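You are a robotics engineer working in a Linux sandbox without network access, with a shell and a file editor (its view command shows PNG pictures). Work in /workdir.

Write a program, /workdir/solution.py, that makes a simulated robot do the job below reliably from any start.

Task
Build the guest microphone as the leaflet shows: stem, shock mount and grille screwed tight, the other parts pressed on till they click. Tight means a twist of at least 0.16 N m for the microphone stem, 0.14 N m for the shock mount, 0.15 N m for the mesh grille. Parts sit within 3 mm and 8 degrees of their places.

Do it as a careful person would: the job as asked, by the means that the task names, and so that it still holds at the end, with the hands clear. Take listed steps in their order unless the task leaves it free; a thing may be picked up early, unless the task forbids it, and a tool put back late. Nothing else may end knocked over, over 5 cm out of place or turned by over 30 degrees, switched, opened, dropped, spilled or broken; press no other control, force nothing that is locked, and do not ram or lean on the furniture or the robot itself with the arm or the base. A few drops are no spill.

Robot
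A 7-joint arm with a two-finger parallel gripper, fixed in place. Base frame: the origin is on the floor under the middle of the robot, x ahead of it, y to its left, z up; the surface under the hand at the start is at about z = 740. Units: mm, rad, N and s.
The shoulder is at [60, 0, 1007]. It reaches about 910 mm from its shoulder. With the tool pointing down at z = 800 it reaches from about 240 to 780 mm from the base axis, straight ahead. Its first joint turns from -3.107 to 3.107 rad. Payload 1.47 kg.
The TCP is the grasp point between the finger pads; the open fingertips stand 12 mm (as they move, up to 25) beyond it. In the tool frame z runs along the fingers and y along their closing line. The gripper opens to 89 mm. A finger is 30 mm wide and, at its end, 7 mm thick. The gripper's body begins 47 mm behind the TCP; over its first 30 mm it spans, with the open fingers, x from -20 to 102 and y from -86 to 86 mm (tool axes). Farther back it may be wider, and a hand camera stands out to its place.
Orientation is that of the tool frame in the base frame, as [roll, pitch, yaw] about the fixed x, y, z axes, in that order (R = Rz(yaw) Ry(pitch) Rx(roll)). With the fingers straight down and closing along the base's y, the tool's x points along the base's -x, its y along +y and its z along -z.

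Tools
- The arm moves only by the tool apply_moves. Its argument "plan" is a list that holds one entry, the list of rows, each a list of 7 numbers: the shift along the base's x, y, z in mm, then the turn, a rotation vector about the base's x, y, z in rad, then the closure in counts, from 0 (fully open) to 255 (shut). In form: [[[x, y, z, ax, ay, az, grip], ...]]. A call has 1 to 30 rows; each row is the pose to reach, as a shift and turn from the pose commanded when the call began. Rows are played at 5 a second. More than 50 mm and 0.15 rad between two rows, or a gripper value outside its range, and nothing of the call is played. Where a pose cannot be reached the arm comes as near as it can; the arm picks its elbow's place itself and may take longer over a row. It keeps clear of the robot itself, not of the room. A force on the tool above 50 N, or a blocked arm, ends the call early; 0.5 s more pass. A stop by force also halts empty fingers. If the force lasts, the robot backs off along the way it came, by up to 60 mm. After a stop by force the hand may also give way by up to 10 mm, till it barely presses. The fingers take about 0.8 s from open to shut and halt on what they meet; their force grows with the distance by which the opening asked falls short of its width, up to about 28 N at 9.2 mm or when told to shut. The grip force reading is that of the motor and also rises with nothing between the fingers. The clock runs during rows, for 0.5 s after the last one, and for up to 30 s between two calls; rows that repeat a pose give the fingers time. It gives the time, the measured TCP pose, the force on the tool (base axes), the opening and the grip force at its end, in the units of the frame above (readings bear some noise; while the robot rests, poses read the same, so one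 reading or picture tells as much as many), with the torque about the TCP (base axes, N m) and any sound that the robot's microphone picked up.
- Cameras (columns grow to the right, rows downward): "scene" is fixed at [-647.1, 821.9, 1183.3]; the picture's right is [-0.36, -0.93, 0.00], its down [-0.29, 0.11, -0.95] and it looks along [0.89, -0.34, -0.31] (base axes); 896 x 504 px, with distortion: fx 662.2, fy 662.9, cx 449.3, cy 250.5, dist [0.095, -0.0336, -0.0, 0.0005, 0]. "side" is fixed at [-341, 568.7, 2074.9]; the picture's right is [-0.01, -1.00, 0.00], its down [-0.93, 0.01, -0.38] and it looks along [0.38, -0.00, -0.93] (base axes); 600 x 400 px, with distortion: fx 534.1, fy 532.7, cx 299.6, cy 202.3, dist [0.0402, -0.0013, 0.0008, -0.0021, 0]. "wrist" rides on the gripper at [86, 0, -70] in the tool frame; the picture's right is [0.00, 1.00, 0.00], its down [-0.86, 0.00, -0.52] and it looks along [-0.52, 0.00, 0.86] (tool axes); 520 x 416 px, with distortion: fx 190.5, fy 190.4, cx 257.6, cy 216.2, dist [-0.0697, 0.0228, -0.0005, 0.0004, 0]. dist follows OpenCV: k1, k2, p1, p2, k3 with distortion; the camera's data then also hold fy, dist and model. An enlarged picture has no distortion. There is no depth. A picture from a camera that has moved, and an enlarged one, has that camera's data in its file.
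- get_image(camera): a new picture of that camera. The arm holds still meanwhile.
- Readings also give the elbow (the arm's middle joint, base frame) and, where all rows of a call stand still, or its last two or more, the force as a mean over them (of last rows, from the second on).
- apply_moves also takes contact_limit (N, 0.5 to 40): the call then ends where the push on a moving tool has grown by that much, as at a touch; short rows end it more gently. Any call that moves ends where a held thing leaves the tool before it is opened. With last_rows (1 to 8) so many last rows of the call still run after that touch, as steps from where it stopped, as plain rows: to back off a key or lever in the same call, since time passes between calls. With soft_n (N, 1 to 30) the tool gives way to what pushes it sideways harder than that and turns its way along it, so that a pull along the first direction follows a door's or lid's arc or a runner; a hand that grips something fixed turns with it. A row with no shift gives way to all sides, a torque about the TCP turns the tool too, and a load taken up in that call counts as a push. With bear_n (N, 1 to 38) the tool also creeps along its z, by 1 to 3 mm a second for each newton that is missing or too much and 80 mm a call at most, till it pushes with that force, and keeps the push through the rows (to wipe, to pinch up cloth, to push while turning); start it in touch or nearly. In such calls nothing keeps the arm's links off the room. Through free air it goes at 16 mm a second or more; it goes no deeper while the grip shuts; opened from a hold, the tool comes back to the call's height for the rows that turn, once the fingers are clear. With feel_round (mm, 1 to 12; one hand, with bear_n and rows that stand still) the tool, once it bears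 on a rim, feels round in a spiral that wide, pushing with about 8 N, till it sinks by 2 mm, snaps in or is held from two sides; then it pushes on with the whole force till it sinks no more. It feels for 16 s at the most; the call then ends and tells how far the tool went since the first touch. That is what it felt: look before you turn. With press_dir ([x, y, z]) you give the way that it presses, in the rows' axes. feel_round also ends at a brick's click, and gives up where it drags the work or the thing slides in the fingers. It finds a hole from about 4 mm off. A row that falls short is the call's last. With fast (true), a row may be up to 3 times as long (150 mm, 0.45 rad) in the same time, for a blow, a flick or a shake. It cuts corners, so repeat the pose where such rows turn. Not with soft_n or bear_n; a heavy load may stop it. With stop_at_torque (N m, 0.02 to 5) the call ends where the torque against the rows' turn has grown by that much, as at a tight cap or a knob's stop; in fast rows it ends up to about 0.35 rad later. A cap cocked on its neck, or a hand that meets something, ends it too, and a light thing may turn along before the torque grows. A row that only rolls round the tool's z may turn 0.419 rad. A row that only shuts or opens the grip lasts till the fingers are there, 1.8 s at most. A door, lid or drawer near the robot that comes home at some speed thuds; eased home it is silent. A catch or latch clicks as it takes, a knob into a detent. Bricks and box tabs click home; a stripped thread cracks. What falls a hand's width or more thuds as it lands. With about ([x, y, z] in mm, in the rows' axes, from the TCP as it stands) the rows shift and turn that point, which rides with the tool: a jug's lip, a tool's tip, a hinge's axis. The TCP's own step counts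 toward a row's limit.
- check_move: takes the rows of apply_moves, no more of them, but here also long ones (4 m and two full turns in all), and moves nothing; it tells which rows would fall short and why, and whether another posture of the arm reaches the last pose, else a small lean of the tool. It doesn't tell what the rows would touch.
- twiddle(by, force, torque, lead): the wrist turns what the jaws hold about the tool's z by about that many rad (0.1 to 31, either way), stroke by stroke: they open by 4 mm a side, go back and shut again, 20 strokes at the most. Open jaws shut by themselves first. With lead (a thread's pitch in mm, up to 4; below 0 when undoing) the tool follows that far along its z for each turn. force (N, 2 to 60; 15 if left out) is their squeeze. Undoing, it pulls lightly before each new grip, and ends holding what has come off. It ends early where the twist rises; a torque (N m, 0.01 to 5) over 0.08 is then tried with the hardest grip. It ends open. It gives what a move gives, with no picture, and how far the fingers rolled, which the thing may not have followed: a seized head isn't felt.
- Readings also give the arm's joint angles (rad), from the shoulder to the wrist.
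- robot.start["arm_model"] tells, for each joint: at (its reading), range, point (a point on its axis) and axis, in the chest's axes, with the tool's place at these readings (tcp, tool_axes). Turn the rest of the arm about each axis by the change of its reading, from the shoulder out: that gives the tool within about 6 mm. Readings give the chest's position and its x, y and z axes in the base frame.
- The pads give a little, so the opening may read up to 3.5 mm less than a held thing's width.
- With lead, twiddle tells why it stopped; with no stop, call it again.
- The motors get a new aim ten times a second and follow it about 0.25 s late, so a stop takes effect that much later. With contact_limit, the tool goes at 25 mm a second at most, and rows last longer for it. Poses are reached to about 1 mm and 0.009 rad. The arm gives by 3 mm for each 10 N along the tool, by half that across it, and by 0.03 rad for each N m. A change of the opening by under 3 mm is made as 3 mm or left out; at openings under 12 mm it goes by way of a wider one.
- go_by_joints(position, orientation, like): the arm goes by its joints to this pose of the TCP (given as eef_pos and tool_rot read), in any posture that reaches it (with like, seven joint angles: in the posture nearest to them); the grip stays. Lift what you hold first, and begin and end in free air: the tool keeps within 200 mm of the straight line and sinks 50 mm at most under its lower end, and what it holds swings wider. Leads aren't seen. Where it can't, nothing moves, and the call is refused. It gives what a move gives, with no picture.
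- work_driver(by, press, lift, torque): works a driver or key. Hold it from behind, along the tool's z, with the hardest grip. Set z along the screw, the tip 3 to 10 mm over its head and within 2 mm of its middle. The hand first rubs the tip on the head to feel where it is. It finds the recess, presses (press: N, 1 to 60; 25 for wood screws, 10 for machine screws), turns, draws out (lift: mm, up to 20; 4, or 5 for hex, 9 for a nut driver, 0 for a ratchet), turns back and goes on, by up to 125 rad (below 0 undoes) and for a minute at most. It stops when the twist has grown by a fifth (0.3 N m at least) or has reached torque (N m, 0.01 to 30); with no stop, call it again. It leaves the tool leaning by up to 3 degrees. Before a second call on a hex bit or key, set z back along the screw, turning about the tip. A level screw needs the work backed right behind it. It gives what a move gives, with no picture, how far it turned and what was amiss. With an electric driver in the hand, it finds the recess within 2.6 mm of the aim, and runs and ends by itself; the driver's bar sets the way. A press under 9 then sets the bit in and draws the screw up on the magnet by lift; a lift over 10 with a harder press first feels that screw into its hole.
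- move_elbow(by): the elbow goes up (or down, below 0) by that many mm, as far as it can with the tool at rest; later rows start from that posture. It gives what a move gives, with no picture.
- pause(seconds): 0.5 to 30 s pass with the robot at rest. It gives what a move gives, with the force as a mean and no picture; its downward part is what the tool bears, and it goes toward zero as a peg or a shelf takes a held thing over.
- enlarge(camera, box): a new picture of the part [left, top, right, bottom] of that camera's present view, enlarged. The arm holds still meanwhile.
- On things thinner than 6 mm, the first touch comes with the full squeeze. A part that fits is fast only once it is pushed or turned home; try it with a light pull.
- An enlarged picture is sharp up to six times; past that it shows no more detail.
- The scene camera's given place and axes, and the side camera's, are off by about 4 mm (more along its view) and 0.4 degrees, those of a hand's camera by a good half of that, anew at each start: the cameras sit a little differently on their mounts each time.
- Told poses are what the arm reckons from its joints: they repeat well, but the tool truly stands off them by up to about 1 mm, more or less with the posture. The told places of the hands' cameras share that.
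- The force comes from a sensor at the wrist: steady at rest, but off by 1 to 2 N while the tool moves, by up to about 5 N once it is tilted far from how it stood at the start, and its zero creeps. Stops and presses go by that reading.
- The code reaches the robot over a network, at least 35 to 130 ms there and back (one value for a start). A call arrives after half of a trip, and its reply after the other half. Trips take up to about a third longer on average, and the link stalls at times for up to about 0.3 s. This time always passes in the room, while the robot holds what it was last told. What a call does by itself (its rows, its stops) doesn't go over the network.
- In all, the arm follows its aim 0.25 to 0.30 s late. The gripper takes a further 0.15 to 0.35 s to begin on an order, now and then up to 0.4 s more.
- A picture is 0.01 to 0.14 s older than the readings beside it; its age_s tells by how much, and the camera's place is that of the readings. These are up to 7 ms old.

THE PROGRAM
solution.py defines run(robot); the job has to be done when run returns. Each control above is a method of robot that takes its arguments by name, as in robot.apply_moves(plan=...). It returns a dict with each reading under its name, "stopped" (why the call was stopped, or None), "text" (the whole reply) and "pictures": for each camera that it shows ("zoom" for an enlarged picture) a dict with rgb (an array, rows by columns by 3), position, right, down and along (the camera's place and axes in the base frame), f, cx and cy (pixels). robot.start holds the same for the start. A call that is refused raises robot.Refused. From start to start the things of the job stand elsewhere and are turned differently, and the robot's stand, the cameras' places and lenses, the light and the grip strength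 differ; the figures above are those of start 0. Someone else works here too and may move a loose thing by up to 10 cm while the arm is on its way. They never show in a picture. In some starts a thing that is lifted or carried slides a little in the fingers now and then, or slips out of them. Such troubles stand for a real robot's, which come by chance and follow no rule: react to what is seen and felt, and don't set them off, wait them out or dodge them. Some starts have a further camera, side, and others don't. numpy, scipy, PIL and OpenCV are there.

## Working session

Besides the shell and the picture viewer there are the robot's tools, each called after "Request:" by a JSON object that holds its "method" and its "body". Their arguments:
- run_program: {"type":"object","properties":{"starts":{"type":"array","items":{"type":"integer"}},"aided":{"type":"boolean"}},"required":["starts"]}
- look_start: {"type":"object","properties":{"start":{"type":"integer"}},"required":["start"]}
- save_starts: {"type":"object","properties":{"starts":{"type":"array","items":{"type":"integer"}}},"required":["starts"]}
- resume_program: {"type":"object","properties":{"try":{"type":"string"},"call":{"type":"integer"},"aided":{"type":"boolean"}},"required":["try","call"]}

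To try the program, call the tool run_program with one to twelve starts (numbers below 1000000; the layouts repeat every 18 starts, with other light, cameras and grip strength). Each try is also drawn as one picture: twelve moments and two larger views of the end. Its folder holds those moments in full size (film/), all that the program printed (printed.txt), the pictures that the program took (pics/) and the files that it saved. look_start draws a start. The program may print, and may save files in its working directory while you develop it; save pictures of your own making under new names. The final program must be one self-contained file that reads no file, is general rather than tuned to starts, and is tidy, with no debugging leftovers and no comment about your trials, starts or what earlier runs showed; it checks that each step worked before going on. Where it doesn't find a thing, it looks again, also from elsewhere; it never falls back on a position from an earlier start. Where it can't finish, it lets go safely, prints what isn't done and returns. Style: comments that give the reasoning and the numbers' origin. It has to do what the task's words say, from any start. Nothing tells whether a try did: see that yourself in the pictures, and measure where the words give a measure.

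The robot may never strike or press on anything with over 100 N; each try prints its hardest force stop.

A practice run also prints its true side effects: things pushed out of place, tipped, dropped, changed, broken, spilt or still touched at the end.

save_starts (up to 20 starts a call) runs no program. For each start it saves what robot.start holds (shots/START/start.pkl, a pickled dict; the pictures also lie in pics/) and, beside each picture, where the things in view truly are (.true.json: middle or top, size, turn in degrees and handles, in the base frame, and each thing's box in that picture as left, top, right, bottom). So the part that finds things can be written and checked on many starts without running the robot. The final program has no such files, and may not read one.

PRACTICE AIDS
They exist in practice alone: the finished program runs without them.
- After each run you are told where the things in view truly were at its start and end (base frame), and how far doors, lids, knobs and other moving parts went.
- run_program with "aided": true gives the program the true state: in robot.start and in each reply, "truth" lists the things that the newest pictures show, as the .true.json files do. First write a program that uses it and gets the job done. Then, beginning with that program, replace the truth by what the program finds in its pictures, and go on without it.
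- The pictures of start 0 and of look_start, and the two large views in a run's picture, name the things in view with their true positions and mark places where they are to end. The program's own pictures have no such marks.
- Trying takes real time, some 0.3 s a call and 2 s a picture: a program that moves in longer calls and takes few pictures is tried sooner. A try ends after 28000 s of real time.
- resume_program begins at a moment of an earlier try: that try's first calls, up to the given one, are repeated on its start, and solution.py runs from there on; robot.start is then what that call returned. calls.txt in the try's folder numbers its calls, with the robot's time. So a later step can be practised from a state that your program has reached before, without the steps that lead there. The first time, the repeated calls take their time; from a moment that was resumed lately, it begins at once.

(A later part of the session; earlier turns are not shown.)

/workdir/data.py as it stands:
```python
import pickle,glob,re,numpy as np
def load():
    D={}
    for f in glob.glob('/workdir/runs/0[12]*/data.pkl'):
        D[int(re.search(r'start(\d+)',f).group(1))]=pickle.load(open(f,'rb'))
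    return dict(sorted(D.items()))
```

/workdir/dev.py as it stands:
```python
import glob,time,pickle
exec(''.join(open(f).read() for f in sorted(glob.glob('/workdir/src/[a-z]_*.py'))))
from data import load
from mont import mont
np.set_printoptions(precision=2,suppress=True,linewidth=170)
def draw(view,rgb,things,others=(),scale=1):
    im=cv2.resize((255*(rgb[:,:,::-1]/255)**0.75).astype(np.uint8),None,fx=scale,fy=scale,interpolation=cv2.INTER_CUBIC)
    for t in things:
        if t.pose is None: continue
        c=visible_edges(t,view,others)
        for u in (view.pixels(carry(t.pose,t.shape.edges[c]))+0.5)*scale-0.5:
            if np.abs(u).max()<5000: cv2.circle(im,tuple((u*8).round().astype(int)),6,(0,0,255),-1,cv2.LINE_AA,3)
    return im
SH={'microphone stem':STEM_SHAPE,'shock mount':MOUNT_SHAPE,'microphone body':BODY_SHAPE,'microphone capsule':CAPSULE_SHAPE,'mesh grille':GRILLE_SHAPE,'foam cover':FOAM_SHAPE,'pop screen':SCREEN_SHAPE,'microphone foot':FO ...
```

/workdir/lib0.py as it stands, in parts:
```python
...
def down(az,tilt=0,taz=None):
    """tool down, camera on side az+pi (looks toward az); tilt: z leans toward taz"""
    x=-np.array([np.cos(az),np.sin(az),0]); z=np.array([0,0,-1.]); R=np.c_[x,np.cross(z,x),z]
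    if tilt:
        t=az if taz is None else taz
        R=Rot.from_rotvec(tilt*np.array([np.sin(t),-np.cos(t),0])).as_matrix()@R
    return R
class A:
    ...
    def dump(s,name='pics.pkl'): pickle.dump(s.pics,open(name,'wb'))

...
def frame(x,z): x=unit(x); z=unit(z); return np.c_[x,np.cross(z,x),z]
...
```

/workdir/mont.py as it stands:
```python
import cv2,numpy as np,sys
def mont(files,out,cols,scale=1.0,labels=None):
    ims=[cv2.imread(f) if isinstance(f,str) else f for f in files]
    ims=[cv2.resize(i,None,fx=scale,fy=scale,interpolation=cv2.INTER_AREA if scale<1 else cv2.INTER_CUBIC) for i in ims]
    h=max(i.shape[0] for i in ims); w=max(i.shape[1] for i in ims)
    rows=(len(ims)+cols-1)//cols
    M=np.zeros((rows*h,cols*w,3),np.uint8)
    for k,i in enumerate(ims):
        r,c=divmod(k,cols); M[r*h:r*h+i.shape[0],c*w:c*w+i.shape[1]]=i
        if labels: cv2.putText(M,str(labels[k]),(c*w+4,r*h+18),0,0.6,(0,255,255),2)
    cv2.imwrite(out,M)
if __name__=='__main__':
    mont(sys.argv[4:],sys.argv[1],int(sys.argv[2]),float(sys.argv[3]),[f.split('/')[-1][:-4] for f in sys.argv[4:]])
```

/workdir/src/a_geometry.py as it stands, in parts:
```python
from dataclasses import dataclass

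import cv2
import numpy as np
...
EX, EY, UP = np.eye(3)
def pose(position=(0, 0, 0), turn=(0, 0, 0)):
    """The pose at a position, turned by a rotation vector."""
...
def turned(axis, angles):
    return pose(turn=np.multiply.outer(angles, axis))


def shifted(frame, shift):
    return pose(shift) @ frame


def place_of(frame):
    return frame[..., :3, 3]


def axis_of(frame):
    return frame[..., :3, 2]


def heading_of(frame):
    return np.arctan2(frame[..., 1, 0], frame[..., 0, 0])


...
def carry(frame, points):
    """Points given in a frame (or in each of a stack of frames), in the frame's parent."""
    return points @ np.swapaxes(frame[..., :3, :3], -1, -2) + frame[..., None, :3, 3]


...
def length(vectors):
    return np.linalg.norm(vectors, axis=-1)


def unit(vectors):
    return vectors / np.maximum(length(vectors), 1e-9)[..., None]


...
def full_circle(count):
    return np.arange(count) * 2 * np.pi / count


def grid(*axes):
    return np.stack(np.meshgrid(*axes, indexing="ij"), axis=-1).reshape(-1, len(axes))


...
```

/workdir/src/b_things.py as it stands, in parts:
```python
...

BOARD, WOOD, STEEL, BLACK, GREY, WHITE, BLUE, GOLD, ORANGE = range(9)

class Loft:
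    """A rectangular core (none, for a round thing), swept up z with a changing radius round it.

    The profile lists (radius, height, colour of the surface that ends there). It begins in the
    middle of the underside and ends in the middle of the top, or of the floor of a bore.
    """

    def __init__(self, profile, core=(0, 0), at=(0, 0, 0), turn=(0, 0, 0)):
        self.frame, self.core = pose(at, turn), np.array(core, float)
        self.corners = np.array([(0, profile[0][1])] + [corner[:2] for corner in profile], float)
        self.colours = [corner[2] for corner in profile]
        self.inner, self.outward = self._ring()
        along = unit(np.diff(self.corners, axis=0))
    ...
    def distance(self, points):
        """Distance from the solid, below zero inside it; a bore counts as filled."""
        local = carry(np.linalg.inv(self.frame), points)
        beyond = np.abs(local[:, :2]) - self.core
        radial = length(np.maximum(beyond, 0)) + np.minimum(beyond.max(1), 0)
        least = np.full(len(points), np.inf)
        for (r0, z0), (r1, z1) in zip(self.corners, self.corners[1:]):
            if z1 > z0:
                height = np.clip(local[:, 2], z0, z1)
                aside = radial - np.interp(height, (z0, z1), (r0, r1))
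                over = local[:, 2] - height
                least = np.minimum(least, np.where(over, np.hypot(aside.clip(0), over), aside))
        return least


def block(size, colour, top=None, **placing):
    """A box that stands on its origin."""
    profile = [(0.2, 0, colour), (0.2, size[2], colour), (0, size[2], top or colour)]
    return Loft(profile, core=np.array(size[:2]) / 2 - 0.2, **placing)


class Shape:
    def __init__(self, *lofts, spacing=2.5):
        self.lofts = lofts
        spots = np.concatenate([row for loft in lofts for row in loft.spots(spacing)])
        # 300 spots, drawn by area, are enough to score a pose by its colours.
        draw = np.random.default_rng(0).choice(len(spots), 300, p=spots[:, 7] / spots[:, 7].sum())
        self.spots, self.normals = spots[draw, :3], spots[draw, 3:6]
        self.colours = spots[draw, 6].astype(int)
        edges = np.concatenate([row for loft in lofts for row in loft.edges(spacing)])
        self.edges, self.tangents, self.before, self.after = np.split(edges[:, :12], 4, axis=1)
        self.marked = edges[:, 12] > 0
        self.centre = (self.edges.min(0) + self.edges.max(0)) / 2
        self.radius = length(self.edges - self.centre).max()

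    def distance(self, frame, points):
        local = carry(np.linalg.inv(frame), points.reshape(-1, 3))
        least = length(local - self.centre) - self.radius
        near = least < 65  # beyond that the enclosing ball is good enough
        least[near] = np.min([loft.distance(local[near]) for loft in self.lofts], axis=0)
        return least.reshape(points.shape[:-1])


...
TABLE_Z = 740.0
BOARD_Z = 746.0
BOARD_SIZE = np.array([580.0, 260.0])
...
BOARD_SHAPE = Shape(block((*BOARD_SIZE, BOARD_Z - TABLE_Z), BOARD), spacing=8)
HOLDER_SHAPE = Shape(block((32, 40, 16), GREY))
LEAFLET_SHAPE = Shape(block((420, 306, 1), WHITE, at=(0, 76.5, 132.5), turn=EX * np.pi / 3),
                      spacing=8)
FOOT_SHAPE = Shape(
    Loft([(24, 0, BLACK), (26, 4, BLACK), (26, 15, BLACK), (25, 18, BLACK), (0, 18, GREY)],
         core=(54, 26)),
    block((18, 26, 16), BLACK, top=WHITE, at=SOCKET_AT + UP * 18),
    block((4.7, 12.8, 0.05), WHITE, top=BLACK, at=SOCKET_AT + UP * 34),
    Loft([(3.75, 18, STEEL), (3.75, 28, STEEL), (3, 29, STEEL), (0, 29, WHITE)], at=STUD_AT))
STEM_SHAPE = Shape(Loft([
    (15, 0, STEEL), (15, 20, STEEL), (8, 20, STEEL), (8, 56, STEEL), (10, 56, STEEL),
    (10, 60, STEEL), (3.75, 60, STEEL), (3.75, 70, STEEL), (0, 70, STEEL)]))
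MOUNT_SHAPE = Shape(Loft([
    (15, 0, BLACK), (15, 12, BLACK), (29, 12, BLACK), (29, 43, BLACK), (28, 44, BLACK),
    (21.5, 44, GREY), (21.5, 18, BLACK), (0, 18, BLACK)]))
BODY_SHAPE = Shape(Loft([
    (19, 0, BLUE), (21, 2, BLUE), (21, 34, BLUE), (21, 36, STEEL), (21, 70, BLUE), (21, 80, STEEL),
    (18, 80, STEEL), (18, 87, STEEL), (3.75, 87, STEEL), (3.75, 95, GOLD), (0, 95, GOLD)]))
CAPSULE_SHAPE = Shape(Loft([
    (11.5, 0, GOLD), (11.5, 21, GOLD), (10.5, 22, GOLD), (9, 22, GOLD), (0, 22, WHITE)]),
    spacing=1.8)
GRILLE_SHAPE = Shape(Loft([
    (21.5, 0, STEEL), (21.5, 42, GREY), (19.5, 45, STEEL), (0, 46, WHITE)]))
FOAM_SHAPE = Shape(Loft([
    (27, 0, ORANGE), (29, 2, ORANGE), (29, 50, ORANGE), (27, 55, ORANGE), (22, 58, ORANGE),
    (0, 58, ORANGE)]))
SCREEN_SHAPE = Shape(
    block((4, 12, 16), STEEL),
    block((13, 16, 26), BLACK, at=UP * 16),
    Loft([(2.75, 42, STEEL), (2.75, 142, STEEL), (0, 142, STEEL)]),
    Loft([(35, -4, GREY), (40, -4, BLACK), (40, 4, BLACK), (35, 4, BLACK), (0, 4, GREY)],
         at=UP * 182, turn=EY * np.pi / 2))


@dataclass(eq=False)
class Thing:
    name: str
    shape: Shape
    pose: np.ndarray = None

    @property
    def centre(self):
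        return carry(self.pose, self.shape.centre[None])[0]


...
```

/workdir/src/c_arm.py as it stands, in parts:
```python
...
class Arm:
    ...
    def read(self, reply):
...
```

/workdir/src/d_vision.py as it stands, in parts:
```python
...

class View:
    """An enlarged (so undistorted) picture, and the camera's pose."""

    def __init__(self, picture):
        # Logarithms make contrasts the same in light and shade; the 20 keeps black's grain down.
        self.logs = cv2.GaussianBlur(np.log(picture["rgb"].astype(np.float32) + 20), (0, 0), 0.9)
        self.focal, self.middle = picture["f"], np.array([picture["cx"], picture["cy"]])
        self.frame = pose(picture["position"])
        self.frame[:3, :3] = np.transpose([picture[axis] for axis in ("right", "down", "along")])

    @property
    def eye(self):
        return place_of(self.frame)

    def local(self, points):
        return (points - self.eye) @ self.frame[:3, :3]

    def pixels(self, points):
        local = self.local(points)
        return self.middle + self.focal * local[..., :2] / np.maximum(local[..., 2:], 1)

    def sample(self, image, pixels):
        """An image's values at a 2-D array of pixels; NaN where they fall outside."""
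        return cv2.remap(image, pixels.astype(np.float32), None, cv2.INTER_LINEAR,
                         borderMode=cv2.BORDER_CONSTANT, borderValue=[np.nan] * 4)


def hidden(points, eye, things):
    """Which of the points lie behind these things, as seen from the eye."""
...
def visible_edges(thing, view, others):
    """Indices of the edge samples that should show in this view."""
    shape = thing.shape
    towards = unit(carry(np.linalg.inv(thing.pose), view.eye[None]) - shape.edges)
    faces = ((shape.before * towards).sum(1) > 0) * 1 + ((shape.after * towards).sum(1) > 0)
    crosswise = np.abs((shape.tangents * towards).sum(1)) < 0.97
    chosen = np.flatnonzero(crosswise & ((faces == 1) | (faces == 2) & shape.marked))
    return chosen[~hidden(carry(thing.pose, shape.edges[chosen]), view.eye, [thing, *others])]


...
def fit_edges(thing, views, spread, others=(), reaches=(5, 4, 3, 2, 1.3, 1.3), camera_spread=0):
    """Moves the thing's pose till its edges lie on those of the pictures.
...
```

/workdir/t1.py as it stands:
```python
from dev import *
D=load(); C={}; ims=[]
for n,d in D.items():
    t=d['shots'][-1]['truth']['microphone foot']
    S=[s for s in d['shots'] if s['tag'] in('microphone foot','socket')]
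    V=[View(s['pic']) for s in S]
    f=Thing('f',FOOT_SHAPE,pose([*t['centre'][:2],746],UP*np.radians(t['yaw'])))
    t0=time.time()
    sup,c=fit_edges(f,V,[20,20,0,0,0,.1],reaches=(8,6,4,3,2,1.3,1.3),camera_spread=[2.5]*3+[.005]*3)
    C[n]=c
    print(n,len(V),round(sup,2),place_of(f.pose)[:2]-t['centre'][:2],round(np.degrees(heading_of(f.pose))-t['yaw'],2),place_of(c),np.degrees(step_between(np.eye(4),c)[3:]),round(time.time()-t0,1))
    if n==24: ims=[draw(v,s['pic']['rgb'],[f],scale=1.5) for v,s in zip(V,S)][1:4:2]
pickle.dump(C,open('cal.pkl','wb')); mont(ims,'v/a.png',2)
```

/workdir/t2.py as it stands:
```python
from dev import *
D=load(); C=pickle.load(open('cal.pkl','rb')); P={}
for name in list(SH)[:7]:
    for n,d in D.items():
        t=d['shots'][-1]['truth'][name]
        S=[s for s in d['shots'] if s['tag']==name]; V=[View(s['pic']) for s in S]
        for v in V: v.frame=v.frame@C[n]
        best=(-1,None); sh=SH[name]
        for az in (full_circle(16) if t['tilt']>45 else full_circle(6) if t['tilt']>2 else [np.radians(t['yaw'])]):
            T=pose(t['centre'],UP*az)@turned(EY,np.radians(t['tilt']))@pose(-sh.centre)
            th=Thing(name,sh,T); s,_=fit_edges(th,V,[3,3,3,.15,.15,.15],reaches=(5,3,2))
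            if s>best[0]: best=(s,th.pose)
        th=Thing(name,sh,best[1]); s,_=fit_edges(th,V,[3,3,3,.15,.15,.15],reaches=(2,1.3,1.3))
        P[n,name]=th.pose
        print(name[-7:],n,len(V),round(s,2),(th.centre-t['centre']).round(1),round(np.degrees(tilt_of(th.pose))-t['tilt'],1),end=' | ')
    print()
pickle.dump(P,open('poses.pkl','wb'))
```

View /workdir/v/a.png

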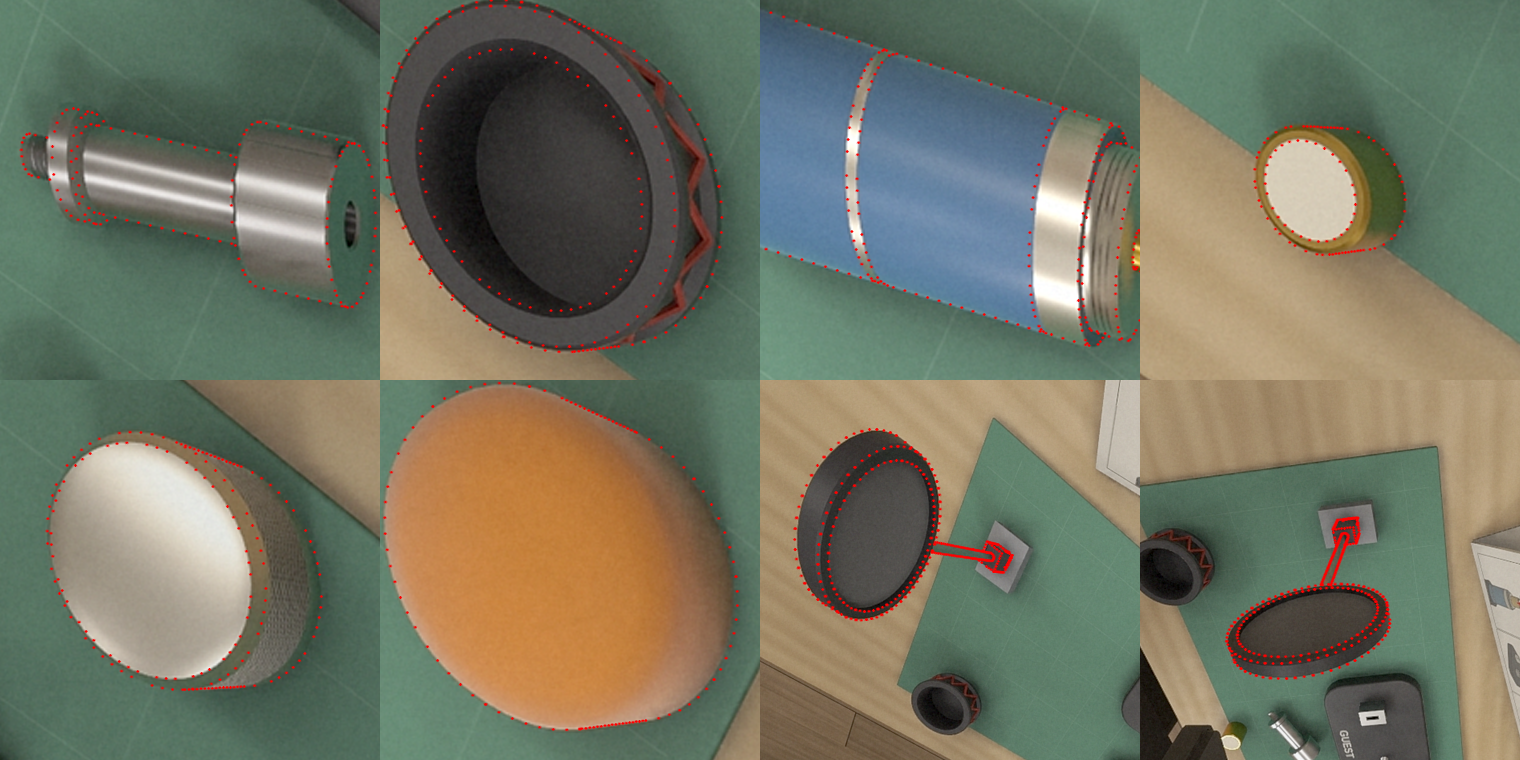

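```bash
cd /workdir && python3 - <<'EOF'
p='src/b_things.py'; s=open(p).read()
a=s.index('STEM_SHAPE ='); b=s.index('@dataclass')
s=s[:a]+'''STEM_SHAPE = Shape(Loft([
    (15, 0, STEEL), (15, 19.5, STEEL), (8, 19.5, STEEL), (8, 56, STEEL), (11, 56, STEEL),
    (11, 60, STEEL), (3.75, 60, STEEL), (3.75, 70, STEEL), (0, 70, STEEL)]))
MOUNT_SHAPE = Shape(Loft([
    (15, 0, BLACK), (15, 14, BLACK), (29, 14, BLACK), (29, 43, BLACK), (28, 44, BLACK),
    (23, 44, BLACK), (21.5, 18, BLACK), (0, 18, BLACK)]))
BODY_SHAPE = Shape(Loft([
    (19, 0, BLUE), (21, 2, BLUE), (21, 34, BLUE), (21, 36, STEEL), (21, 71, BLUE), (21, 80, STEEL),
    (17.5, 80, BLUE), (17.5, 87, STEEL), (3.5, 87, STEEL), (3.5, 95, GOLD), (0, 95, GOLD)]))
CAPSULE_SHAPE = Shape(Loft([
    (11, 0, GOLD), (11.5, 0.5, GOLD), (11.5, 21, GOLD), (10.5, 22, GOLD), (9, 22, GOLD),
    (0, 22, WHITE)]), spacing=1.8)
GRILLE_SHAPE = Shape(Loft([
    (21, 0, STEEL), (21.5, 39, MESH), (19.5, 45, STEEL), (0, 46, DOME)]))
FOAM_SHAPE = Shape(Loft([
    (27, 0, ORANGE), (29, 2, ORANGE), (29, 45, ORANGE), (28.3, 50, ORANGE), (26, 54.5, ORANGE),
    (19, 57.3, ORANGE), (0, 58, ORANGE)]))
SCREEN_SHAPE = Shape(
    block((4, 12, 16), STEEL),
    block((12.5, 16, 26.5), BLACK, at=UP * 16),
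    Loft([(2.75, 42.5, STEEL), (2.75, 142, STEEL), (0, 142, STEEL)]),
    Loft([(35, -4, GREY), (39, -4, BLACK), (40, -3, BLACK), (40, 3, BLACK), (39, 4, BLACK),
          (35, 4, BLACK), (0, 4, GREY)], at=UP * 182, turn=EY * np.pi / 2))


'''+s[b:]
s=s.replace("BOARD, WOOD, STEEL, BLACK, GREY, WHITE, BLUE, GOLD, ORANGE = range(9)","BOARD, WOOD, STEEL, BLACK, GREY, WHITE, BLUE, GOLD, ORANGE, MESH, DOME = range(11)")
open(p,'w').write(s)
p='src/d_vision.py'; s=open(p).read()
s=s.replace('''    crosswise = np.abs((shape.tangents * towards).sum(1)) < 0.97
    chosen = np.flatnonzero(crosswise & ((faces == 1) | (faces == 2) & shape.marked))
''','''    chosen = np.flatnonzero((faces == 1) | (faces == 2) & shape.marked)
    # Edges that run towards the eye crowd together in the picture: thin them out to match.
    crosswise = np.cumsum(length(np.cross(shape.tangents, towards))[chosen])
    chosen = chosen[np.diff(np.floor(crosswise), prepend=0) > 0]
''')
open(p,'w').write(s)
EOF
python3 t1.py > /dev/null; python3 t2.py > t2.txt
cat > t4.py <<'EOF'
from dev import *
D=load(); C=pickle.load(open('cal.pkl','rb')); PO=pickle.load(open('poses.pkl','rb'))
names='BOARD WOOD STEEL BLACK GREY WHITE BLUE GOLD ORANGE MESH DOME'.split()
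X={}
def feat(l): return np.stack([l[...,0]-l[...,1],l[...,2]-l[...,1],l.mean(-1)],-1)
for n,d in D.items():
    tr=d['shots'][-1]['truth']; b=tr['green work board']; B=pose([*b['centre'][:2],746],UP*np.radians(b['yaw']))
    things=[Thing(k,SH[k],PO[n,k]) for k in list(SH)[:7]]+[Thing('foot',FOOT_SHAPE,B@pose([0,40,0])),Thing('holder',HOLDER_SHAPE,B@pose([-240,50,0]))]
    t=tr['guest microphone leaflet']; L=pose([*t['centre'][:2],740],UP*np.radians(t['yaw']))@pose([0,-96,0]); things.append(Thing('leaflet',LEAFLET_SHAPE,L))
    rows=[];per=[]
    for s in d['shots']:
        v=View(s['pic']); v.frame=v.frame@C[n]
        def add(tag,P):
            P=P[~hidden(P,v.eye,things)]
            if len(P)==0: return None
            l=v.sample(v.logs,v.pixels(P)[None])[0]; l=l[np.isfinite(l).all(1)]; rows.append((tag,s['tag'],l)); return l
        l=add('BOARD',carry(B,np.c_[grid(np.arange(-285,286,15.),np.arange(-125,126,15.)),np.zeros(39*17)]))
        if l is not None and len(l)>20: per.append(feat(np.median(l,0)))
        g=grid(np.arange(-340,341,15.),np.arange(-170,160,15.)); g=g[(np.abs(g)>[296,136]).any(1)]
        add('WOOD',carry(B,np.c_[g,np.full(len(g),-6)]))
        if s['tag']=='wide':
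          for th in things:
            sh=th.shape; P=carry(th.pose,sh.spots); N=sh.normals@th.pose[:3,:3].T; w=(N*unit(v.eye-P)).sum(1)
            keep=np.random.rand(300)<w
            for c in np.unique(sh.colours): add(th.name[-6:]+':'+names[c],P[keep&(sh.colours==c)]) if (keep&(sh.colours==c)).any() else 0
    ref=np.median(np.concatenate([l for t,s,l in rows if t=='BOARD' and s=='wide']),0); wood=np.median(np.concatenate([l for t,s,l in rows if t=='WOOD' and s=='wide']),0)
    print(n,feat(ref),feat(wood-ref),'per-pic sd',np.std(per,0))
    for t,s,l in rows:
        if s=='wide': X.setdefault(t,[]).append(feat(l-ref))
X={k:np.concatenate(v) for k,v in X.items()}
for k,x in X.items(): print(k.ljust(16),len(x),np.percentile(x,[5,50,95],axis=0).T.round(2).tolist().__repr__() if 0 else np.percentile(x,[5,50,95],axis=0).T.ravel())
pickle.dump(X,open('col.pkl','wb'))
EOF
python3 t4.py
```

```text
0 [-0.33 -0.17  4.53] [ 0.47 -0.1   0.33] per-pic sd [0.01 0.   0.06]
3 [-0.31 -0.19  4.63] [ 0.47 -0.09  0.34] per-pic sd [0.01 0.   0.05]
19 [-0.33 -0.21  4.75] [ 0.48 -0.09  0.32] per-pic sd [0.01 0.   0.06]
20 [-0.33 -0.23  4.95] [ 0.49 -0.08  0.36] per-pic sd [0.02 0.01 0.08]
22 [-0.33 -0.16  4.73] [ 0.48 -0.1   0.36] per-pic sd [0.01 0.01 0.07]
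23 [-0.36 -0.14  4.69] [ 0.47 -0.1   0.37] per-pic sd [0.01 0.01 0.05]
24 [-0.35 -0.16  4.85] [ 0.49 -0.08  0.32] per-pic sd [0.01 0.   0.06]
25 [-0.31 -0.17  4.6 ] [ 0.47 -0.1   0.37] per-pic sd [0.01 0.   0.06]
26 [-0.36 -0.13  4.63] [ 0.48 -0.1   0.34] per-pic sd [0.02 0.   0.06]
27 [-0.33 -0.16  4.72] [ 0.48 -0.09  0.33] per-pic sd [0.01 0.01 0.05]
28 [-0.32 -0.16  4.68] [ 0.47 -0.1   0.33] per-pic sd [0.01 0.   0.04]
29 [-0.32 -0.18  4.67] [ 0.47 -0.1   0.34] per-pic sd [0.01 0.01 0.06]
30 [-0.33 -0.21  4.71] [ 0.48 -0.08  0.37] per-pic sd [0.01 0.01 0.06]
31 [-0.3  -0.16  4.69] [ 0.47 -0.09  0.34] per-pic sd [0.01 0.   0.05]
32 [-0.35 -0.17  4.74] [ 0.48 -0.1   0.36] per-pic sd [0.01 0.01 0.05]
33 [-0.32 -0.17  4.69] [ 0.47 -0.1   0.34] per-pic sd [0.01 0.01 0.05]
35 [-0.28 -0.23  4.89] [ 0.48 -0.08  0.33] per-pic sd [0.01 0.01 0.06]
BOARD            20491 [-0.02  0.    0.05 -0.01  0.    0.02 -0.25  0.    0.1 ]
WOOD             8929 [ 0.46  0.48  0.49 -0.12 -0.09 -0.05  0.19  0.35  0.46]
e stem:STEEL     2465 [ 0.06  0.32  0.37  0.01  0.09  0.16 -0.44 -0.03  0.65]
 mount:BLACK     617 [ 0.22  0.38  0.85  0.02  0.13  0.17 -0.89 -0.48 -0.21]
e body:STEEL     843 [ 0.08  0.36  0.44 -0.13  0.05  0.23 -0.44  0.07  0.7 ]
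e body:BLUE      2375 [-0.04  0.05  0.21  0.19  0.39  0.44 -0.48 -0.09  0.19]
e body:GOLD      67 [ 0.29  0.46  0.54 -0.61 -0.39 -0.07 -0.49 -0.16  0.27]
apsule:WHITE     1741 [ 0.33  0.38  0.42 -0.05  0.06  0.09  0.46  0.67  0.75]
apsule:GOLD      2410 [ 0.09  0.38  0.57 -0.64 -0.28 -0.04 -0.7  -0.12  0.48]
grille:STEEL     358 [ 0.16  0.3   0.47 -0.08 -0.02  0.06 -0.24 -0.01  0.4 ]
grille:MESH      689 [ 0.11  0.32  0.44 -0.04  0.06  0.1  -0.42 -0.17  0.11]
grille:DOME      1768 [ 0.32  0.39  0.44 -0.04  0.05  0.14  0.02  0.29  0.85]
 cover:ORANGE    2793 [ 0.52  0.77  0.82 -0.56 -0.39 -0.06 -0.4   0.01  0.24]
screen:STEEL     36 [ 0.02  0.18  0.27 -0.03  0.08  0.12 -0.65 -0.25 -0.04]
screen:BLACK     328 [ 0.26  0.34  0.43  0.02  0.15  0.18 -0.77 -0.52 -0.13]
screen:GREY      255 [ 0.35  0.4   0.41  0.06  0.08  0.13 -1.05 -0.32 -0.22]
foot:BLACK       247 [ 0.08  0.27  0.36  0.03  0.1   0.16 -1.08 -0.63 -0.23]
foot:GREY        4585 [ 0.27  0.35  0.37  0.11  0.15  0.17 -0.46 -0.27 -0.11]
foot:WHITE       361 [0.31 0.34 0.36 0.13 0.16 0.22 0.24 0.71 0.93]
holder:GREY      2433 [ 0.22  0.32  0.34  0.11  0.17  0.18 -0.37  0.1   0.27]
eaflet:WHITE     762 [ 0.33  0.37  0.45 -0.03  0.1   0.15 -0.62  0.52  0.68]
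foot:STEEL       9 [ 0.33  0.35  0.37  0.12  0.15  0.17 -0.24  0.16  0.55]
```

```bash
cd /workdir && python3 - <<'EOF'
p='src/b_things.py'; s=open(p).read()
s=s.replace(", MESH, DOME = range(11)"," = range(9)").replace("MESH","GREY").replace("DOME","WHITE")
a=s.index('STEM_SHAPE ='); b=s.index('SCREEN_SHAPE')
s=s[:a]+'''STEM_SHAPE = Shape(Loft([
    (15, 0, STEEL), (15, 19.5, STEEL), (8, 19.5, STEEL), (8, 56, STEEL), (11, 56, STEEL),
    (11, 60, STEEL), (3.75, 60, STEEL), (3.75, 70, STEEL), (0, 70, STEEL)]))
MOUNT_SHAPE = Shape(Loft([
    (15, 0, BLACK), (15, 14, BLACK), (29, 14, BLACK), (29, 43, BLACK), (28, 44, BLACK),
    (23, 44, GREY), (0, 44, BLACK)]))
BODY_SHAPE = Shape(Loft([
    (19, 0, BLUE), (21, 2, BLUE), (21, 34, BLUE), (21, 36, STEEL), (21, 71, BLUE), (21, 80, STEEL),
    (17.5, 80, BLUE), (17.5, 87, STEEL), (3.5, 87, STEEL), (3.5, 95, GOLD), (0, 95, GOLD)]))
CAPSULE_SHAPE = Shape(Loft([
    (4, 0, BLACK), (11, 0, GOLD), (11.5, 0.5, GOLD), (11.5, 21, GOLD), (10.5, 22, GOLD),
    (9, 22, GOLD), (0, 22, WHITE)]), spacing=1.8)
GRILLE_SHAPE = Shape(Loft([
    (18, 0, BLACK), (21, 0, STEEL), (21.5, 39, GREY), (19.5, 45, STEEL), (0, 46, WHITE)]))
FOAM_SHAPE = Shape(Loft([
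    (22, 0, CAVITY), (27, 0, ORANGE), (29, 2, ORANGE), (29, 45, ORANGE), (28.3, 50, ORANGE),
    (26, 54.5, ORANGE), (19, 57.3, ORANGE), (0, 58, ORANGE)]))
'''+s[b:]
s=s.replace("GOLD, ORANGE = range(9)","GOLD, ORANGE, CAVITY = range(10)")
s=s.replace('''The profile lists (radius, height, colour of the surface that ends there). It begins in the
    middle of the underside and ends in the middle of the top, or of the floor of a bore.''','''The profile lists (radius, height, colour of the surface that ends there), from the middle of
    the underside to the middle of the top. A hole is drawn as a dark disc over its mouth.''')
s=s.replace("below zero inside it; a bore counts as filled.","below zero inside it.")
s=s.replace('''        self.radius = length(self.edges - self.centre).max()
''','''        self.radius = length(self.edges - self.centre).max()
        # The points that stand out farthest in some direction span the outline from any side.
        directions = unit(np.random.default_rng(0).normal(size=(400, 3)))
        self.extremes = np.unique(self.edges[np.argmax(directions @ self.edges.T, axis=1)], axis=0)
''')
a=s.index('@dataclass')
s=s[:a]+'''def stances(shape, *turns):
    """The shape turned in these ways, resting on the ground with its middle over the origin."""
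    poses = np.concatenate([np.reshape(turn, (-1, 4, 4)) for turn in turns]) @ pose(-shape.centre)
    return shifted(poses, -np.outer(carry(poses, shape.extremes)[..., 2].min(1), UP))


def round_stances(shape):
    lying = turned(UP, full_circle(16)) @ turned(EY, np.pi / 2)
    return stances(shape, np.eye(4), turned(EY, np.pi), lying)


@dataclass(eq=False)
class Thing:
    name: str
    shape: Shape
    stances: np.ndarray = None  # the ways in which it may be found resting
    blob: float = 0.0  # radius of the patch of its colours that it makes from above
    pose: np.ndarray = None  # None while its place is not known

    @property
    def centre(self):
        return carry(self.pose, self.shape.centre[None])[0]


CELL = 4.0  # of the maps from above, which cover all that the arm can reach
MAP_CORNER = np.array([-900.0, -900.0])
MAP = grid(np.arange(480), np.arange(480)).reshape(480, 480, 2) * CELL + MAP_CORNER
CLUTTER_Z = TABLE_Z + 110  # unknown things count as this high; a heap of cloth is about 90


class Room:
    """Where things are believed to be."""

    def __init__(self, things):
        self.board = Thing("work board", BOARD_SHAPE)
        self.things = things
        self.clutter = np.full(MAP.shape[:2], 1000.0)  # distance from anything unknown

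    def known(self, but=()):
        return [thing for thing in self.things if thing.pose is not None and thing not in but]

    def beyond_board(self, points):
        """How far points lie outside the board's edge; below zero over the board."""
        local = carry(np.linalg.inv(self.board.pose), points.reshape(-1, 3))
        return (np.abs(local[:, :2]) - BOARD_SIZE / 2).max(1).reshape(points.shape[:-1])

    def ground(self, points):
        return np.where(self.beyond_board(points) < 0, BOARD_Z, TABLE_Z)

    def distance(self, points, ignore=()):
        """Distance of points from the nearest thing that stands on the table or the board."""
        cells = ((points[..., :2] - MAP_CORNER) / CELL).round().astype(int).clip(0, len(MAP) - 1)
        least = np.hypot(self.clutter[cells[..., 0], cells[..., 1]],
                         (points[..., 2] - CLUTTER_Z).clip(0))
        for thing in self.known(ignore):
            least = np.minimum(least, thing.shape.distance(thing.pose, points))
        return least
'''
open(p,'w').write(s)

p='src/d_vision.py'; s=open(p).read()
a=s.index('class View'); b=s.index('    @property\n    def eye')
s=s[:a]+'''# Colours as measured on the things: log of red over green, of blue over green and of brightness,
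# each less that of the board in the same light; then the spread of each.
PALETTE = np.array([
    [0.01, 0.00, -0.10, 0.045, 0.03, 0.35],  # BOARD
    [0.47, -0.08, 0.20, 0.035, 0.035, 0.30],  # WOOD
    [0.33, 0.10, 0.15, 0.08, 0.06, 0.35],  # STEEL
    [0.34, 0.14, -0.65, 0.09, 0.05, 0.22],  # BLACK
    [0.33, 0.12, -0.20, 0.06, 0.05, 0.18],  # GREY
    [0.37, 0.09, 0.55, 0.04, 0.05, 0.22],  # WHITE
    [0.06, 0.38, -0.10, 0.07, 0.07, 0.30],  # BLUE
    [0.38, -0.38, -0.10, 0.12, 0.14, 0.40],  # GOLD
    [0.76, -0.38, 0.00, 0.07, 0.12, 0.25],  # ORANGE
    [0.78, -0.25, -0.65, 0.08, 0.12, 0.20],  # CAVITY
], np.float32)


class View:
    """An enlarged (so undistorted) picture, and the camera's pose."""

    def __init__(self, picture, tint=None):
        # Logarithms make contrasts the same in light and shade; the 20 keeps black's grain down.
        self.logs = cv2.GaussianBlur(np.log(picture["rgb"].astype(np.float32) + 20), (0, 0), 0.9)
        self.focal, self.middle = picture["f"], np.array([picture["cx"], picture["cy"]])
        self.frame = pose(picture["position"])
        self.frame[:3, :3] = np.transpose([picture[axis] for axis in ("right", "down", "along")])
        self.tint = tint  # the board's colour in this camera

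    @cached_property
    def tones(self):
        red, green, blue = np.moveaxis(self.logs, 2, 0)
        return np.dstack([red - green, blue - green, (red + green + blue) / 3])

    @property
    def green(self):
        """The board whatever the colour cast: its red is about 0.33 and its blue 0.17 under."""
        return (self.tones[..., 0] < -0.18) & (self.tones[..., 1] < -0.04)

    @cached_property
    def likeness(self):
        """For each pixel and colour, how much more it is like that than like the ground."""
        fits = np.dstack([np.exp(-0.5 * (((self.tones - self.tint - row[:3]) / row[3:]) ** 2).sum(2))
                          for row in PALETTE])
        rivals = fits[..., [BOARD, WOOD]].sum(2, keepdims=True) * (np.arange(len(PALETTE)) > WOOD)
        return fits / (fits + rivals + 0.04)

'''+s[b:]
s+='''

def blanked(view, image, things):
    """A copy of an image of the view, with NaN where these things show."""
    mask = np.zeros(image.shape[:2], np.uint8)
    for thing in things:
        for corners in thing.shape.hulls:
            points = carry(thing.pose, corners)
            points = points[view.local(points)[:, 2] > 10]
            if len(points) > 2:
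                cv2.fillConvexPoly(mask, cv2.convexHull(view.pixels(points).astype(np.int32)), 1)
    image = image.astype(np.float32)
    image[cv2.dilate(mask, np.ones((5, 5), np.uint8)) > 0] = np.nan
    return image


def from_above(views, images, height):
    """The images as maps of a level plane; NaN where one does not show it."""
    plane = np.dstack([MAP, np.full(MAP.shape[:2], height)])
    return np.array([view.sample(image, view.pixels(plane)) for view, image in zip(views, images)])


def known_mean(values, weights=1.0, axis=0, slack=1e-6):
    """A weighted mean that passes over NaN; slack pulls it to zero where little is known."""
    weights = weights * np.isfinite(values)
    return (np.nan_to_num(values) * weights).sum(axis) / (weights.sum(axis) + slack)


def green_patch(views):
    """Pose and size of the rectangle round the largest green patch on the table, or None."""
    maps = from_above(views, [view.green.astype(np.float32) for view in views], BOARD_Z)
    mask = (np.nan_to_num(maps).max(0) > 0.5).astype(np.uint8)
    mask = cv2.morphologyEx(mask, cv2.MORPH_OPEN, np.ones((3, 3), np.uint8))
    count, labels, stats, _ = cv2.connectedComponentsWithStats(mask)
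    if count < 2 or stats[1:, cv2.CC_STAT_AREA].max() * CELL ** 2 < 0.1 * BOARD_SIZE.prod():
        return None
    cells = MAP[labels == 1 + np.argmax(stats[1:, cv2.CC_STAT_AREA])]
    middle, size, degrees = cv2.minAreaRect(cells.astype(np.float32))
    frame = pose((*middle, TABLE_Z), UP * np.radians(degrees + 90 * (size[0] < size[1])))
    if frame[:2, 1] @ middle < 0:  # its y shall point away from the robot
        frame = frame @ turned(UP, np.pi)
    return frame, np.sort(size)[::-1]


def colour_scores(shape, poses, view, likeness):
    """How well each pose has the thing's colours inside its outline, and not just outside.

    Gives the scores (1 at best) and the share of the thing that the view shows.
    """
    def look_up(points, colours):
        column, row = np.moveaxis(view.pixels(carry(poses, points)).round().astype(int), -1, 0)
        inside = (row >= 0) & (row < len(likeness)) & (column >= 0) & (column < likeness.shape[1])
        return np.where(inside, likeness[row * inside, column * inside, colours], np.nan)

    towards = unit(carry(np.linalg.inv(poses), view.eye[None])[:, 0] - shape.centre)
    facing = (towards @ shape.normals.T).clip(0)
    within = look_up(shape.spots, shape.colours)
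    first = unit(np.cross(towards, (0.8, 0.6, 0.1)))
    outward = (np.cos(full_circle(20))[:, None] * first[:, None]
               + np.sin(full_circle(20))[:, None] * np.cross(towards, first)[:, None])
    halo = shape.extremes[np.argmax(outward @ shape.extremes.T, axis=2)]
    halo = halo + outward * (2.5 + shape.radius / 25)
    sides = np.roll(halo, -1, axis=1) - halo
    around = np.concatenate([look_up(halo + sides * t, -1) for t in (0.1, 0.3, 0.5, 0.7, 0.9)], 1)
    scores = (known_mean(within, facing, axis=1)
              - known_mean(around, np.tile(length(sides), 5), axis=1))
    return scores, known_mean(np.isfinite(within), facing, axis=1)


def blob_peaks(thing, views, images, allowed):
    """The map's likeliest places for the thing: patches of its colours and about its size."""
    height = BOARD_Z + min(thing.shape.centre[2], 18)
    plan = known_mean(from_above(views, [image[..., -1].copy() for image in images], height))
    size = thing.blob / CELL
    blobs = cv2.GaussianBlur(plan, (0, 0), 0.6 * size) - cv2.GaussianBlur(plan, (0, 0), 1.5 * size)
    peaks = allowed & (blobs > 0.04) & (blobs == cv2.dilate(blobs, np.ones((7, 7), np.uint8)))
    return MAP[peaks][np.argsort(-blobs[peaks])[:5]]


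def search(thing, views, room, allowed):
    """Looks for a thing on the allowed cells of the map.

    Patches of its colours give places; there each stance is scored by colour, the best are
    shaken into better poses, and their edges decide. Gives (colour score, edge support, pose).
    """
    shape, others = thing.shape, room.known(but=[thing])
    images = []
    for view in views:  # with a last layer for any of its colours
        any_colour = view.likeness[..., np.unique(shape.colours)].max(2)
        images.append(blanked(view, np.dstack([view.likeness, any_colour]), others))

    def score(poses):
        middles = carry(poses, shape.centre[None])[:, 0]
        results = [colour_scores(shape, poses, view, image) for view, image in zip(views, images)
                   if thing.blob > 60 or np.isfinite(view.sample(view.logs, view.pixels(middles)[None])).any()]
        if not results:
            return np.zeros(len(poses))
        scores, shares = np.swapaxes(results, 0, 1)
        return known_mean(scores, shares ** 2, slack=0.1)

    random = np.random.default_rng(0)
    guesses = []
    for peak in blob_peaks(thing, views, images, allowed):
        places = np.r_[peak, 0] + grid(*[[-0.5, 0, 0.5]] * 2, [0]) * thing.blob
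        places[:, 2] = room.ground(places)
        poses = pose(places)[:, None] @ thing.stances
        scores = score(poses.reshape(-1, 4, 4)).reshape(poses.shape[:2])
        guesses += [(scores[:, k].max(), poses[scores[:, k].argmax(), k])
                    for k in np.argsort(-scores.max(0))[:4]]
    results = []
    for _, guess in sorted(guesses, key=lambda entry: -entry[0])[:6]:
        trial = Thing(thing.name, shape, pose=guess)
        for width in (1, 0.7, 0.4, 0.2):
            steps = random.normal(size=(100, 6)) * thing.shake * width
            poses = pose(trial.centre + steps[:, :3], steps[:, 3:]) @ pose(-trial.centre)
            mean = steps[np.argsort(-score(poses @ trial.pose))[:12]].mean(0)
            trial.pose = pose(trial.centre + mean[:3], mean[3:]) @ pose(-trial.centre) @ trial.pose
        support, _ = fit_edges(trial, views, thing.shake, others)
        results.append((score(trial.pose[None])[0], support, trial.pose))
    return sorted(results, key=lambda result: -result[0] - result[1])
'''
open(p,'w').write(s)
p='src/b_things.py'; s=open(p).read()
s=s.replace('''        edges = np.concatenate([row for loft in lofts for row in loft.edges(spacing)])
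''','''        edges = [np.concatenate(list(loft.edges(spacing))) for loft in lofts]
        self.hulls = [farthest_out(rows[:, :3]) for rows in edges]
        edges = np.concatenate(edges)
''')
s=s.replace('''        # The points that stand out farthest in some direction span the outline from any side.
        directions = unit(np.random.default_rng(0).normal(size=(400, 3)))
        self.extremes = np.unique(self.edges[np.argmax(directions @ self.edges.T, axis=1)], axis=0)
''','''        self.extremes = farthest_out(self.edges)
''')
s=s.replace('''class Shape:''','''def farthest_out(points):
    """The points that stand out in some direction; they span the outline from any side."""
    directions = np.random.default_rng(0).normal(size=(400, 3))
    return np.unique(points[np.argmax(directions @ points.T, axis=1)], axis=0)


class Shape:''')
s=s.replace('''    pose: np.ndarray = None  # None''','''    shake: tuple = (5, 5, 3, 0.15, 0.15, 0.15)  # how far off (mm, rad) a guess at its pose may be
    pose: np.ndarray = None  # None''')
open(p,'w').write(s)
p='src/a_geometry.py'; s=open(p).read()
s=s.replace("from dataclasses import dataclass\n","from dataclasses import dataclass\nfrom functools import cached_property\n")
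open(p,'w').write(s)
EOF
cat > t5.py <<'EOF'
from dev import *
import sys
D=load(); C=pickle.load(open('cal.pkl','rb')); PO=pickle.load(open('poses.pkl','rb'))
def mk():
    T={}
    T['microphone foot']=Thing('foot',FOOT_SHAPE,stances(FOOT_SHAPE,turned(UP,full_circle(24))),55,(10,10,0,0,0,.15))
    T['pop screen']=Thing('screen',SCREEN_SHAPE,stances(SCREEN_SHAPE,turned(UP,full_circle(24)[:12])),18,(5,5,0,0,0,.2))
    for k,b in (('foam cover',29),('microphone body',28),('shock mount',29),('microphone capsule',12),('mesh grille',21),('microphone stem',18)):
        T[k]=Thing(k,SH[k],round_stances(SH[k]),b)
    return T
for n in list(D)[int(sys.argv[1])::2]:
    d=D[n]; tr=d['shots'][-1]['truth']; t0=time.time()
    V=[View(s['pic']) for s in d['shots'] if s['tag']=='wide']
    tint=np.median(np.concatenate([v.tones[v.green] for v in V]),0)
    for v in V: v.tint=tint
    T=mk(); room=Room(list(T.values()))
    room.board.pose,size=green_patch(V); b=tr['green work board']
    out=f"{n} board {place_of(room.board.pose)[:2]-b['centre'][:2]} {np.degrees(heading_of(room.board.pose))-b['yaw']:.1f} {size}"
    allowed=room.beyond_board(np.dstack([MAP,MAP[...,0]*0]))<130
    for k,th in T.items():
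        R=search(th,V,room,allowed); t=tr[k]
        if not R: out+=f'\n   {k} NONE'; continue
        th.pose=R[0][2]; e=th.centre-t['centre']
        ang=np.degrees(np.arccos(np.clip(axis_of(th.pose)@axis_of(PO[n,k]),-1,1))) if (n,k) in PO and 'pop' not in k else (np.degrees(heading_of(th.pose))-t['yaw']+90)%(180 if 'pop' in k else 360)-90
        alt=[r for r in R if length(place_of(r[2])-place_of(th.pose))>12]
        bad=length(e)>9 or abs(ang)>12
        out+=f"\n   {'BAD' if bad else 'ok '} {k[-7:]} c={R[0][0]:.2f} e={R[0][1]:.2f} d={length(e):.1f} a={ang:.0f} alt={(round(float(alt[0][0]),2),round(float(alt[0][1]),2)) if alt else ''}"
    print(out,round(time.time()-t0,1),flush=True)
EOF
export OMP_NUM_THREADS=1; (python3 t5.py 0 > d0.txt 2>&1 & python3 t5.py 1 > d1.txt 2>&1; wait); cat d0.txt d1.txt | grep -v "^   ok"; cat d0.txt | head -28
```

```text
0 board [  7. -11.] -0.0 [545.89 260.22]
   BAD  screen c=0.20 e=0.25 d=68.5 a=-89 alt=(0.22, 0.2)
   BAD ne stem c=0.50 e=0.15 d=254.6 a=139 alt=(0.46, 0.17) 6.8
19 board [-2.  3.] -0.0 [577.   254.56]
   BAD  grille c=0.48 e=0.46 d=538.0 a=105 alt=(0.41, 0.43)
22 board [-1.  2.] -0.0 [572. 256.]
   BAD m cover c=0.59 e=0.31 d=6.4 a=97 alt=(0.63, 0.2)
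   BAD k mount c=0.62 e=0.26 d=15.1 a=81 alt=(0.59, 0.22)
   BAD ne stem c=0.62 e=0.24 d=8.6 a=176 alt=(0.62, 0.22) 7.7
24 board [-2.  0.] -0.0 [577.   257.39]
26 board [ 0. -2.] -0.0 [577.   257.39]
   BAD m cover c=0.64 e=0.23 d=8.5 a=94 alt=(0.61, 0.24)
   BAD k mount c=0.63 e=0.24 d=7.1 a=82 alt=(0.61, 0.25)
28 board [-4.  2.] -0.0 [571.34 257.39]
   BAD m cover c=0.66 e=0.18 d=9.0 a=89 alt=(0.63, 0.19)
30 board [-4. -3.] -0.0 [577.   260.22]
   BAD m cover c=0.62 e=0.26 d=11.3 a=75 alt=(0.63, 0.25)
   BAD ne stem c=0.59 e=0.35 d=107.3 a=84 alt=(0.59, 0.24) 8.4
32 board [-3. -2.] -0.0 [576. 256.]
35 board [-5.  2.] -0.0 [574.17 254.56]
   BAD m cover c=0.68 e=0.43 d=10.1 a=11 alt=(0.62, 0.28)
   BAD k mount c=0.55 e=0.53 d=8.2 a=179 alt=(0.53, 0.22)
3 board [-3. -4.] -0.0 [572. 252.]
   BAD  screen c=0.42 e=0.24 d=13.4 a=-5 alt=(0.15, 0.19)
   BAD m cover c=0.60 e=0.25 d=14.4 a=82 alt=(0.59, 0.17)
   BAD k mount c=0.57 e=0.51 d=7.7 a=179 alt=(0.63, 0.15)
20 board [12. -9.] -0.0 [543.06 257.39]
   BAD  screen c=0.44 e=0.14 d=106.0 a=-22 alt=(0.15, 0.15)
   BAD k mount c=0.33 e=0.24 d=92.3 a=87 alt=(0.38, 0.18)
23 board [3. 3.] -0.0 [577.   254.56]
   BAD k mount c=0.70 e=0.22 d=8.0 a=75 alt=(0.7, 0.2)
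25 board [  9. -10.] -0.0 [545.89 257.39]
   BAD  screen c=0.36 e=0.13 d=102.3 a=-11 alt=(0.28, 0.13)
   BAD k mount c=0.43 e=0.22 d=279.0 a=95 alt=(0.32, 0.18)
27 board [-1. -2.] -0.0 [574.17 254.56]
   BAD m cover c=0.73 e=0.33 d=7.6 a=22 alt=(0.64, 0.21)
   BAD k mount c=0.59 e=0.38 d=8.1 a=167 alt=(0.64, 0.19)
29 board [-1.  0.] -0.0 [576. 256.]
31 board [1. 1.] -0.0 [574.17 257.39]
   BAD ne stem c=0.70 e=0.26 d=190.0 a=102 alt=(0.66, 0.28) 7.9
33 board [-4.  2.] -0.0 [574.17 257.39]
   BAD ne stem c=0.67 e=0.25 d=273.5 a=88 alt=(0.61, 0.21) 7.8
0 board [  7. -11.] -0.0 [545.89 260.22]
   ok  ne foot c=0.79 e=0.44 d=2.7 a=-0 alt=(0.2, 0.08)
   BAD  screen c=0.20 e=0.25 d=68.5 a=-89 alt=(0.22, 0.2)
   ok  m cover c=0.68 e=0.52 d=6.2 a=2 alt=(0.65, 0.14)
   ok  ne body c=0.69 e=0.43 d=5.5 a=0 alt=(0.38, 0.24)
   ok  k mount c=0.69 e=0.67 d=5.2 a=2 alt=(0.56, 0.24)
   ok  capsule c=0.62 e=0.41 d=5.2 a=5 alt=(0.26, 0.32)
   ok   grille c=0.59 e=0.45 d=5.0 a=3 alt=(0.26, 0.34)
   BAD ne stem c=0.50 e=0.15 d=254.6 a=139 alt=(0.46, 0.17) 6.8
19 board [-2.  3.] -0.0 [577.   254.56]
   ok  ne foot c=0.80 e=0.44 d=3.4 a=-0 alt=(0.14, 0.04)
   ok   screen c=0.41 e=0.35 d=2.5 a=-3 alt=(0.27, 0.14)
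   ok  m cover c=0.70 e=0.36 d=3.8 a=4 alt=(0.62, 0.18)
   ok  ne body c=0.67 e=0.53 d=2.7 a=0 alt=(0.41, 0.33)
   ok  k mount c=0.52 e=0.67 d=5.0 a=3 alt=(0.54, 0.27)
   ok  capsule c=0.63 e=0.51 d=4.3 a=3 alt=(0.27, 0.36)
   BAD  grille c=0.48 e=0.46 d=538.0 a=105 alt=(0.41, 0.43)
   ok  ne stem c=0.66 e=0.32 d=3.7 a=6 alt=(0.59, 0.23) 7.2
22 board [-1.  2.] -0.0 [572. 256.]
   ok  ne foot c=0.81 e=0.44 d=2.6 a=0 alt=(0.18, 0.06)
   ok   screen c=0.32 e=0.53 d=1.9 a=0 alt=(0.2, 0.11)
   BAD m cover c=0.59 e=0.31 d=6.4 a=97 alt=(0.63, 0.2)
   ok  ne body c=0.66 e=0.49 d=2.5 a=1 alt=(0.39, 0.19)
   BAD k mount c=0.62 e=0.26 d=15.1 a=81 alt=(0.59, 0.22)
   ok  capsule c=0.55 e=0.50 d=3.3 a=8 alt=(0.3, 0.33)
   ok   grille c=0.71 e=0.48 d=2.4 a=2 alt=(0.25, 0.15)
   BAD ne stem c=0.62 e=0.24 d=8.6 a=176 alt=(0.62, 0.22) 7.7
24 board [-2.  0.] -0.0 [577.   257.39]
```

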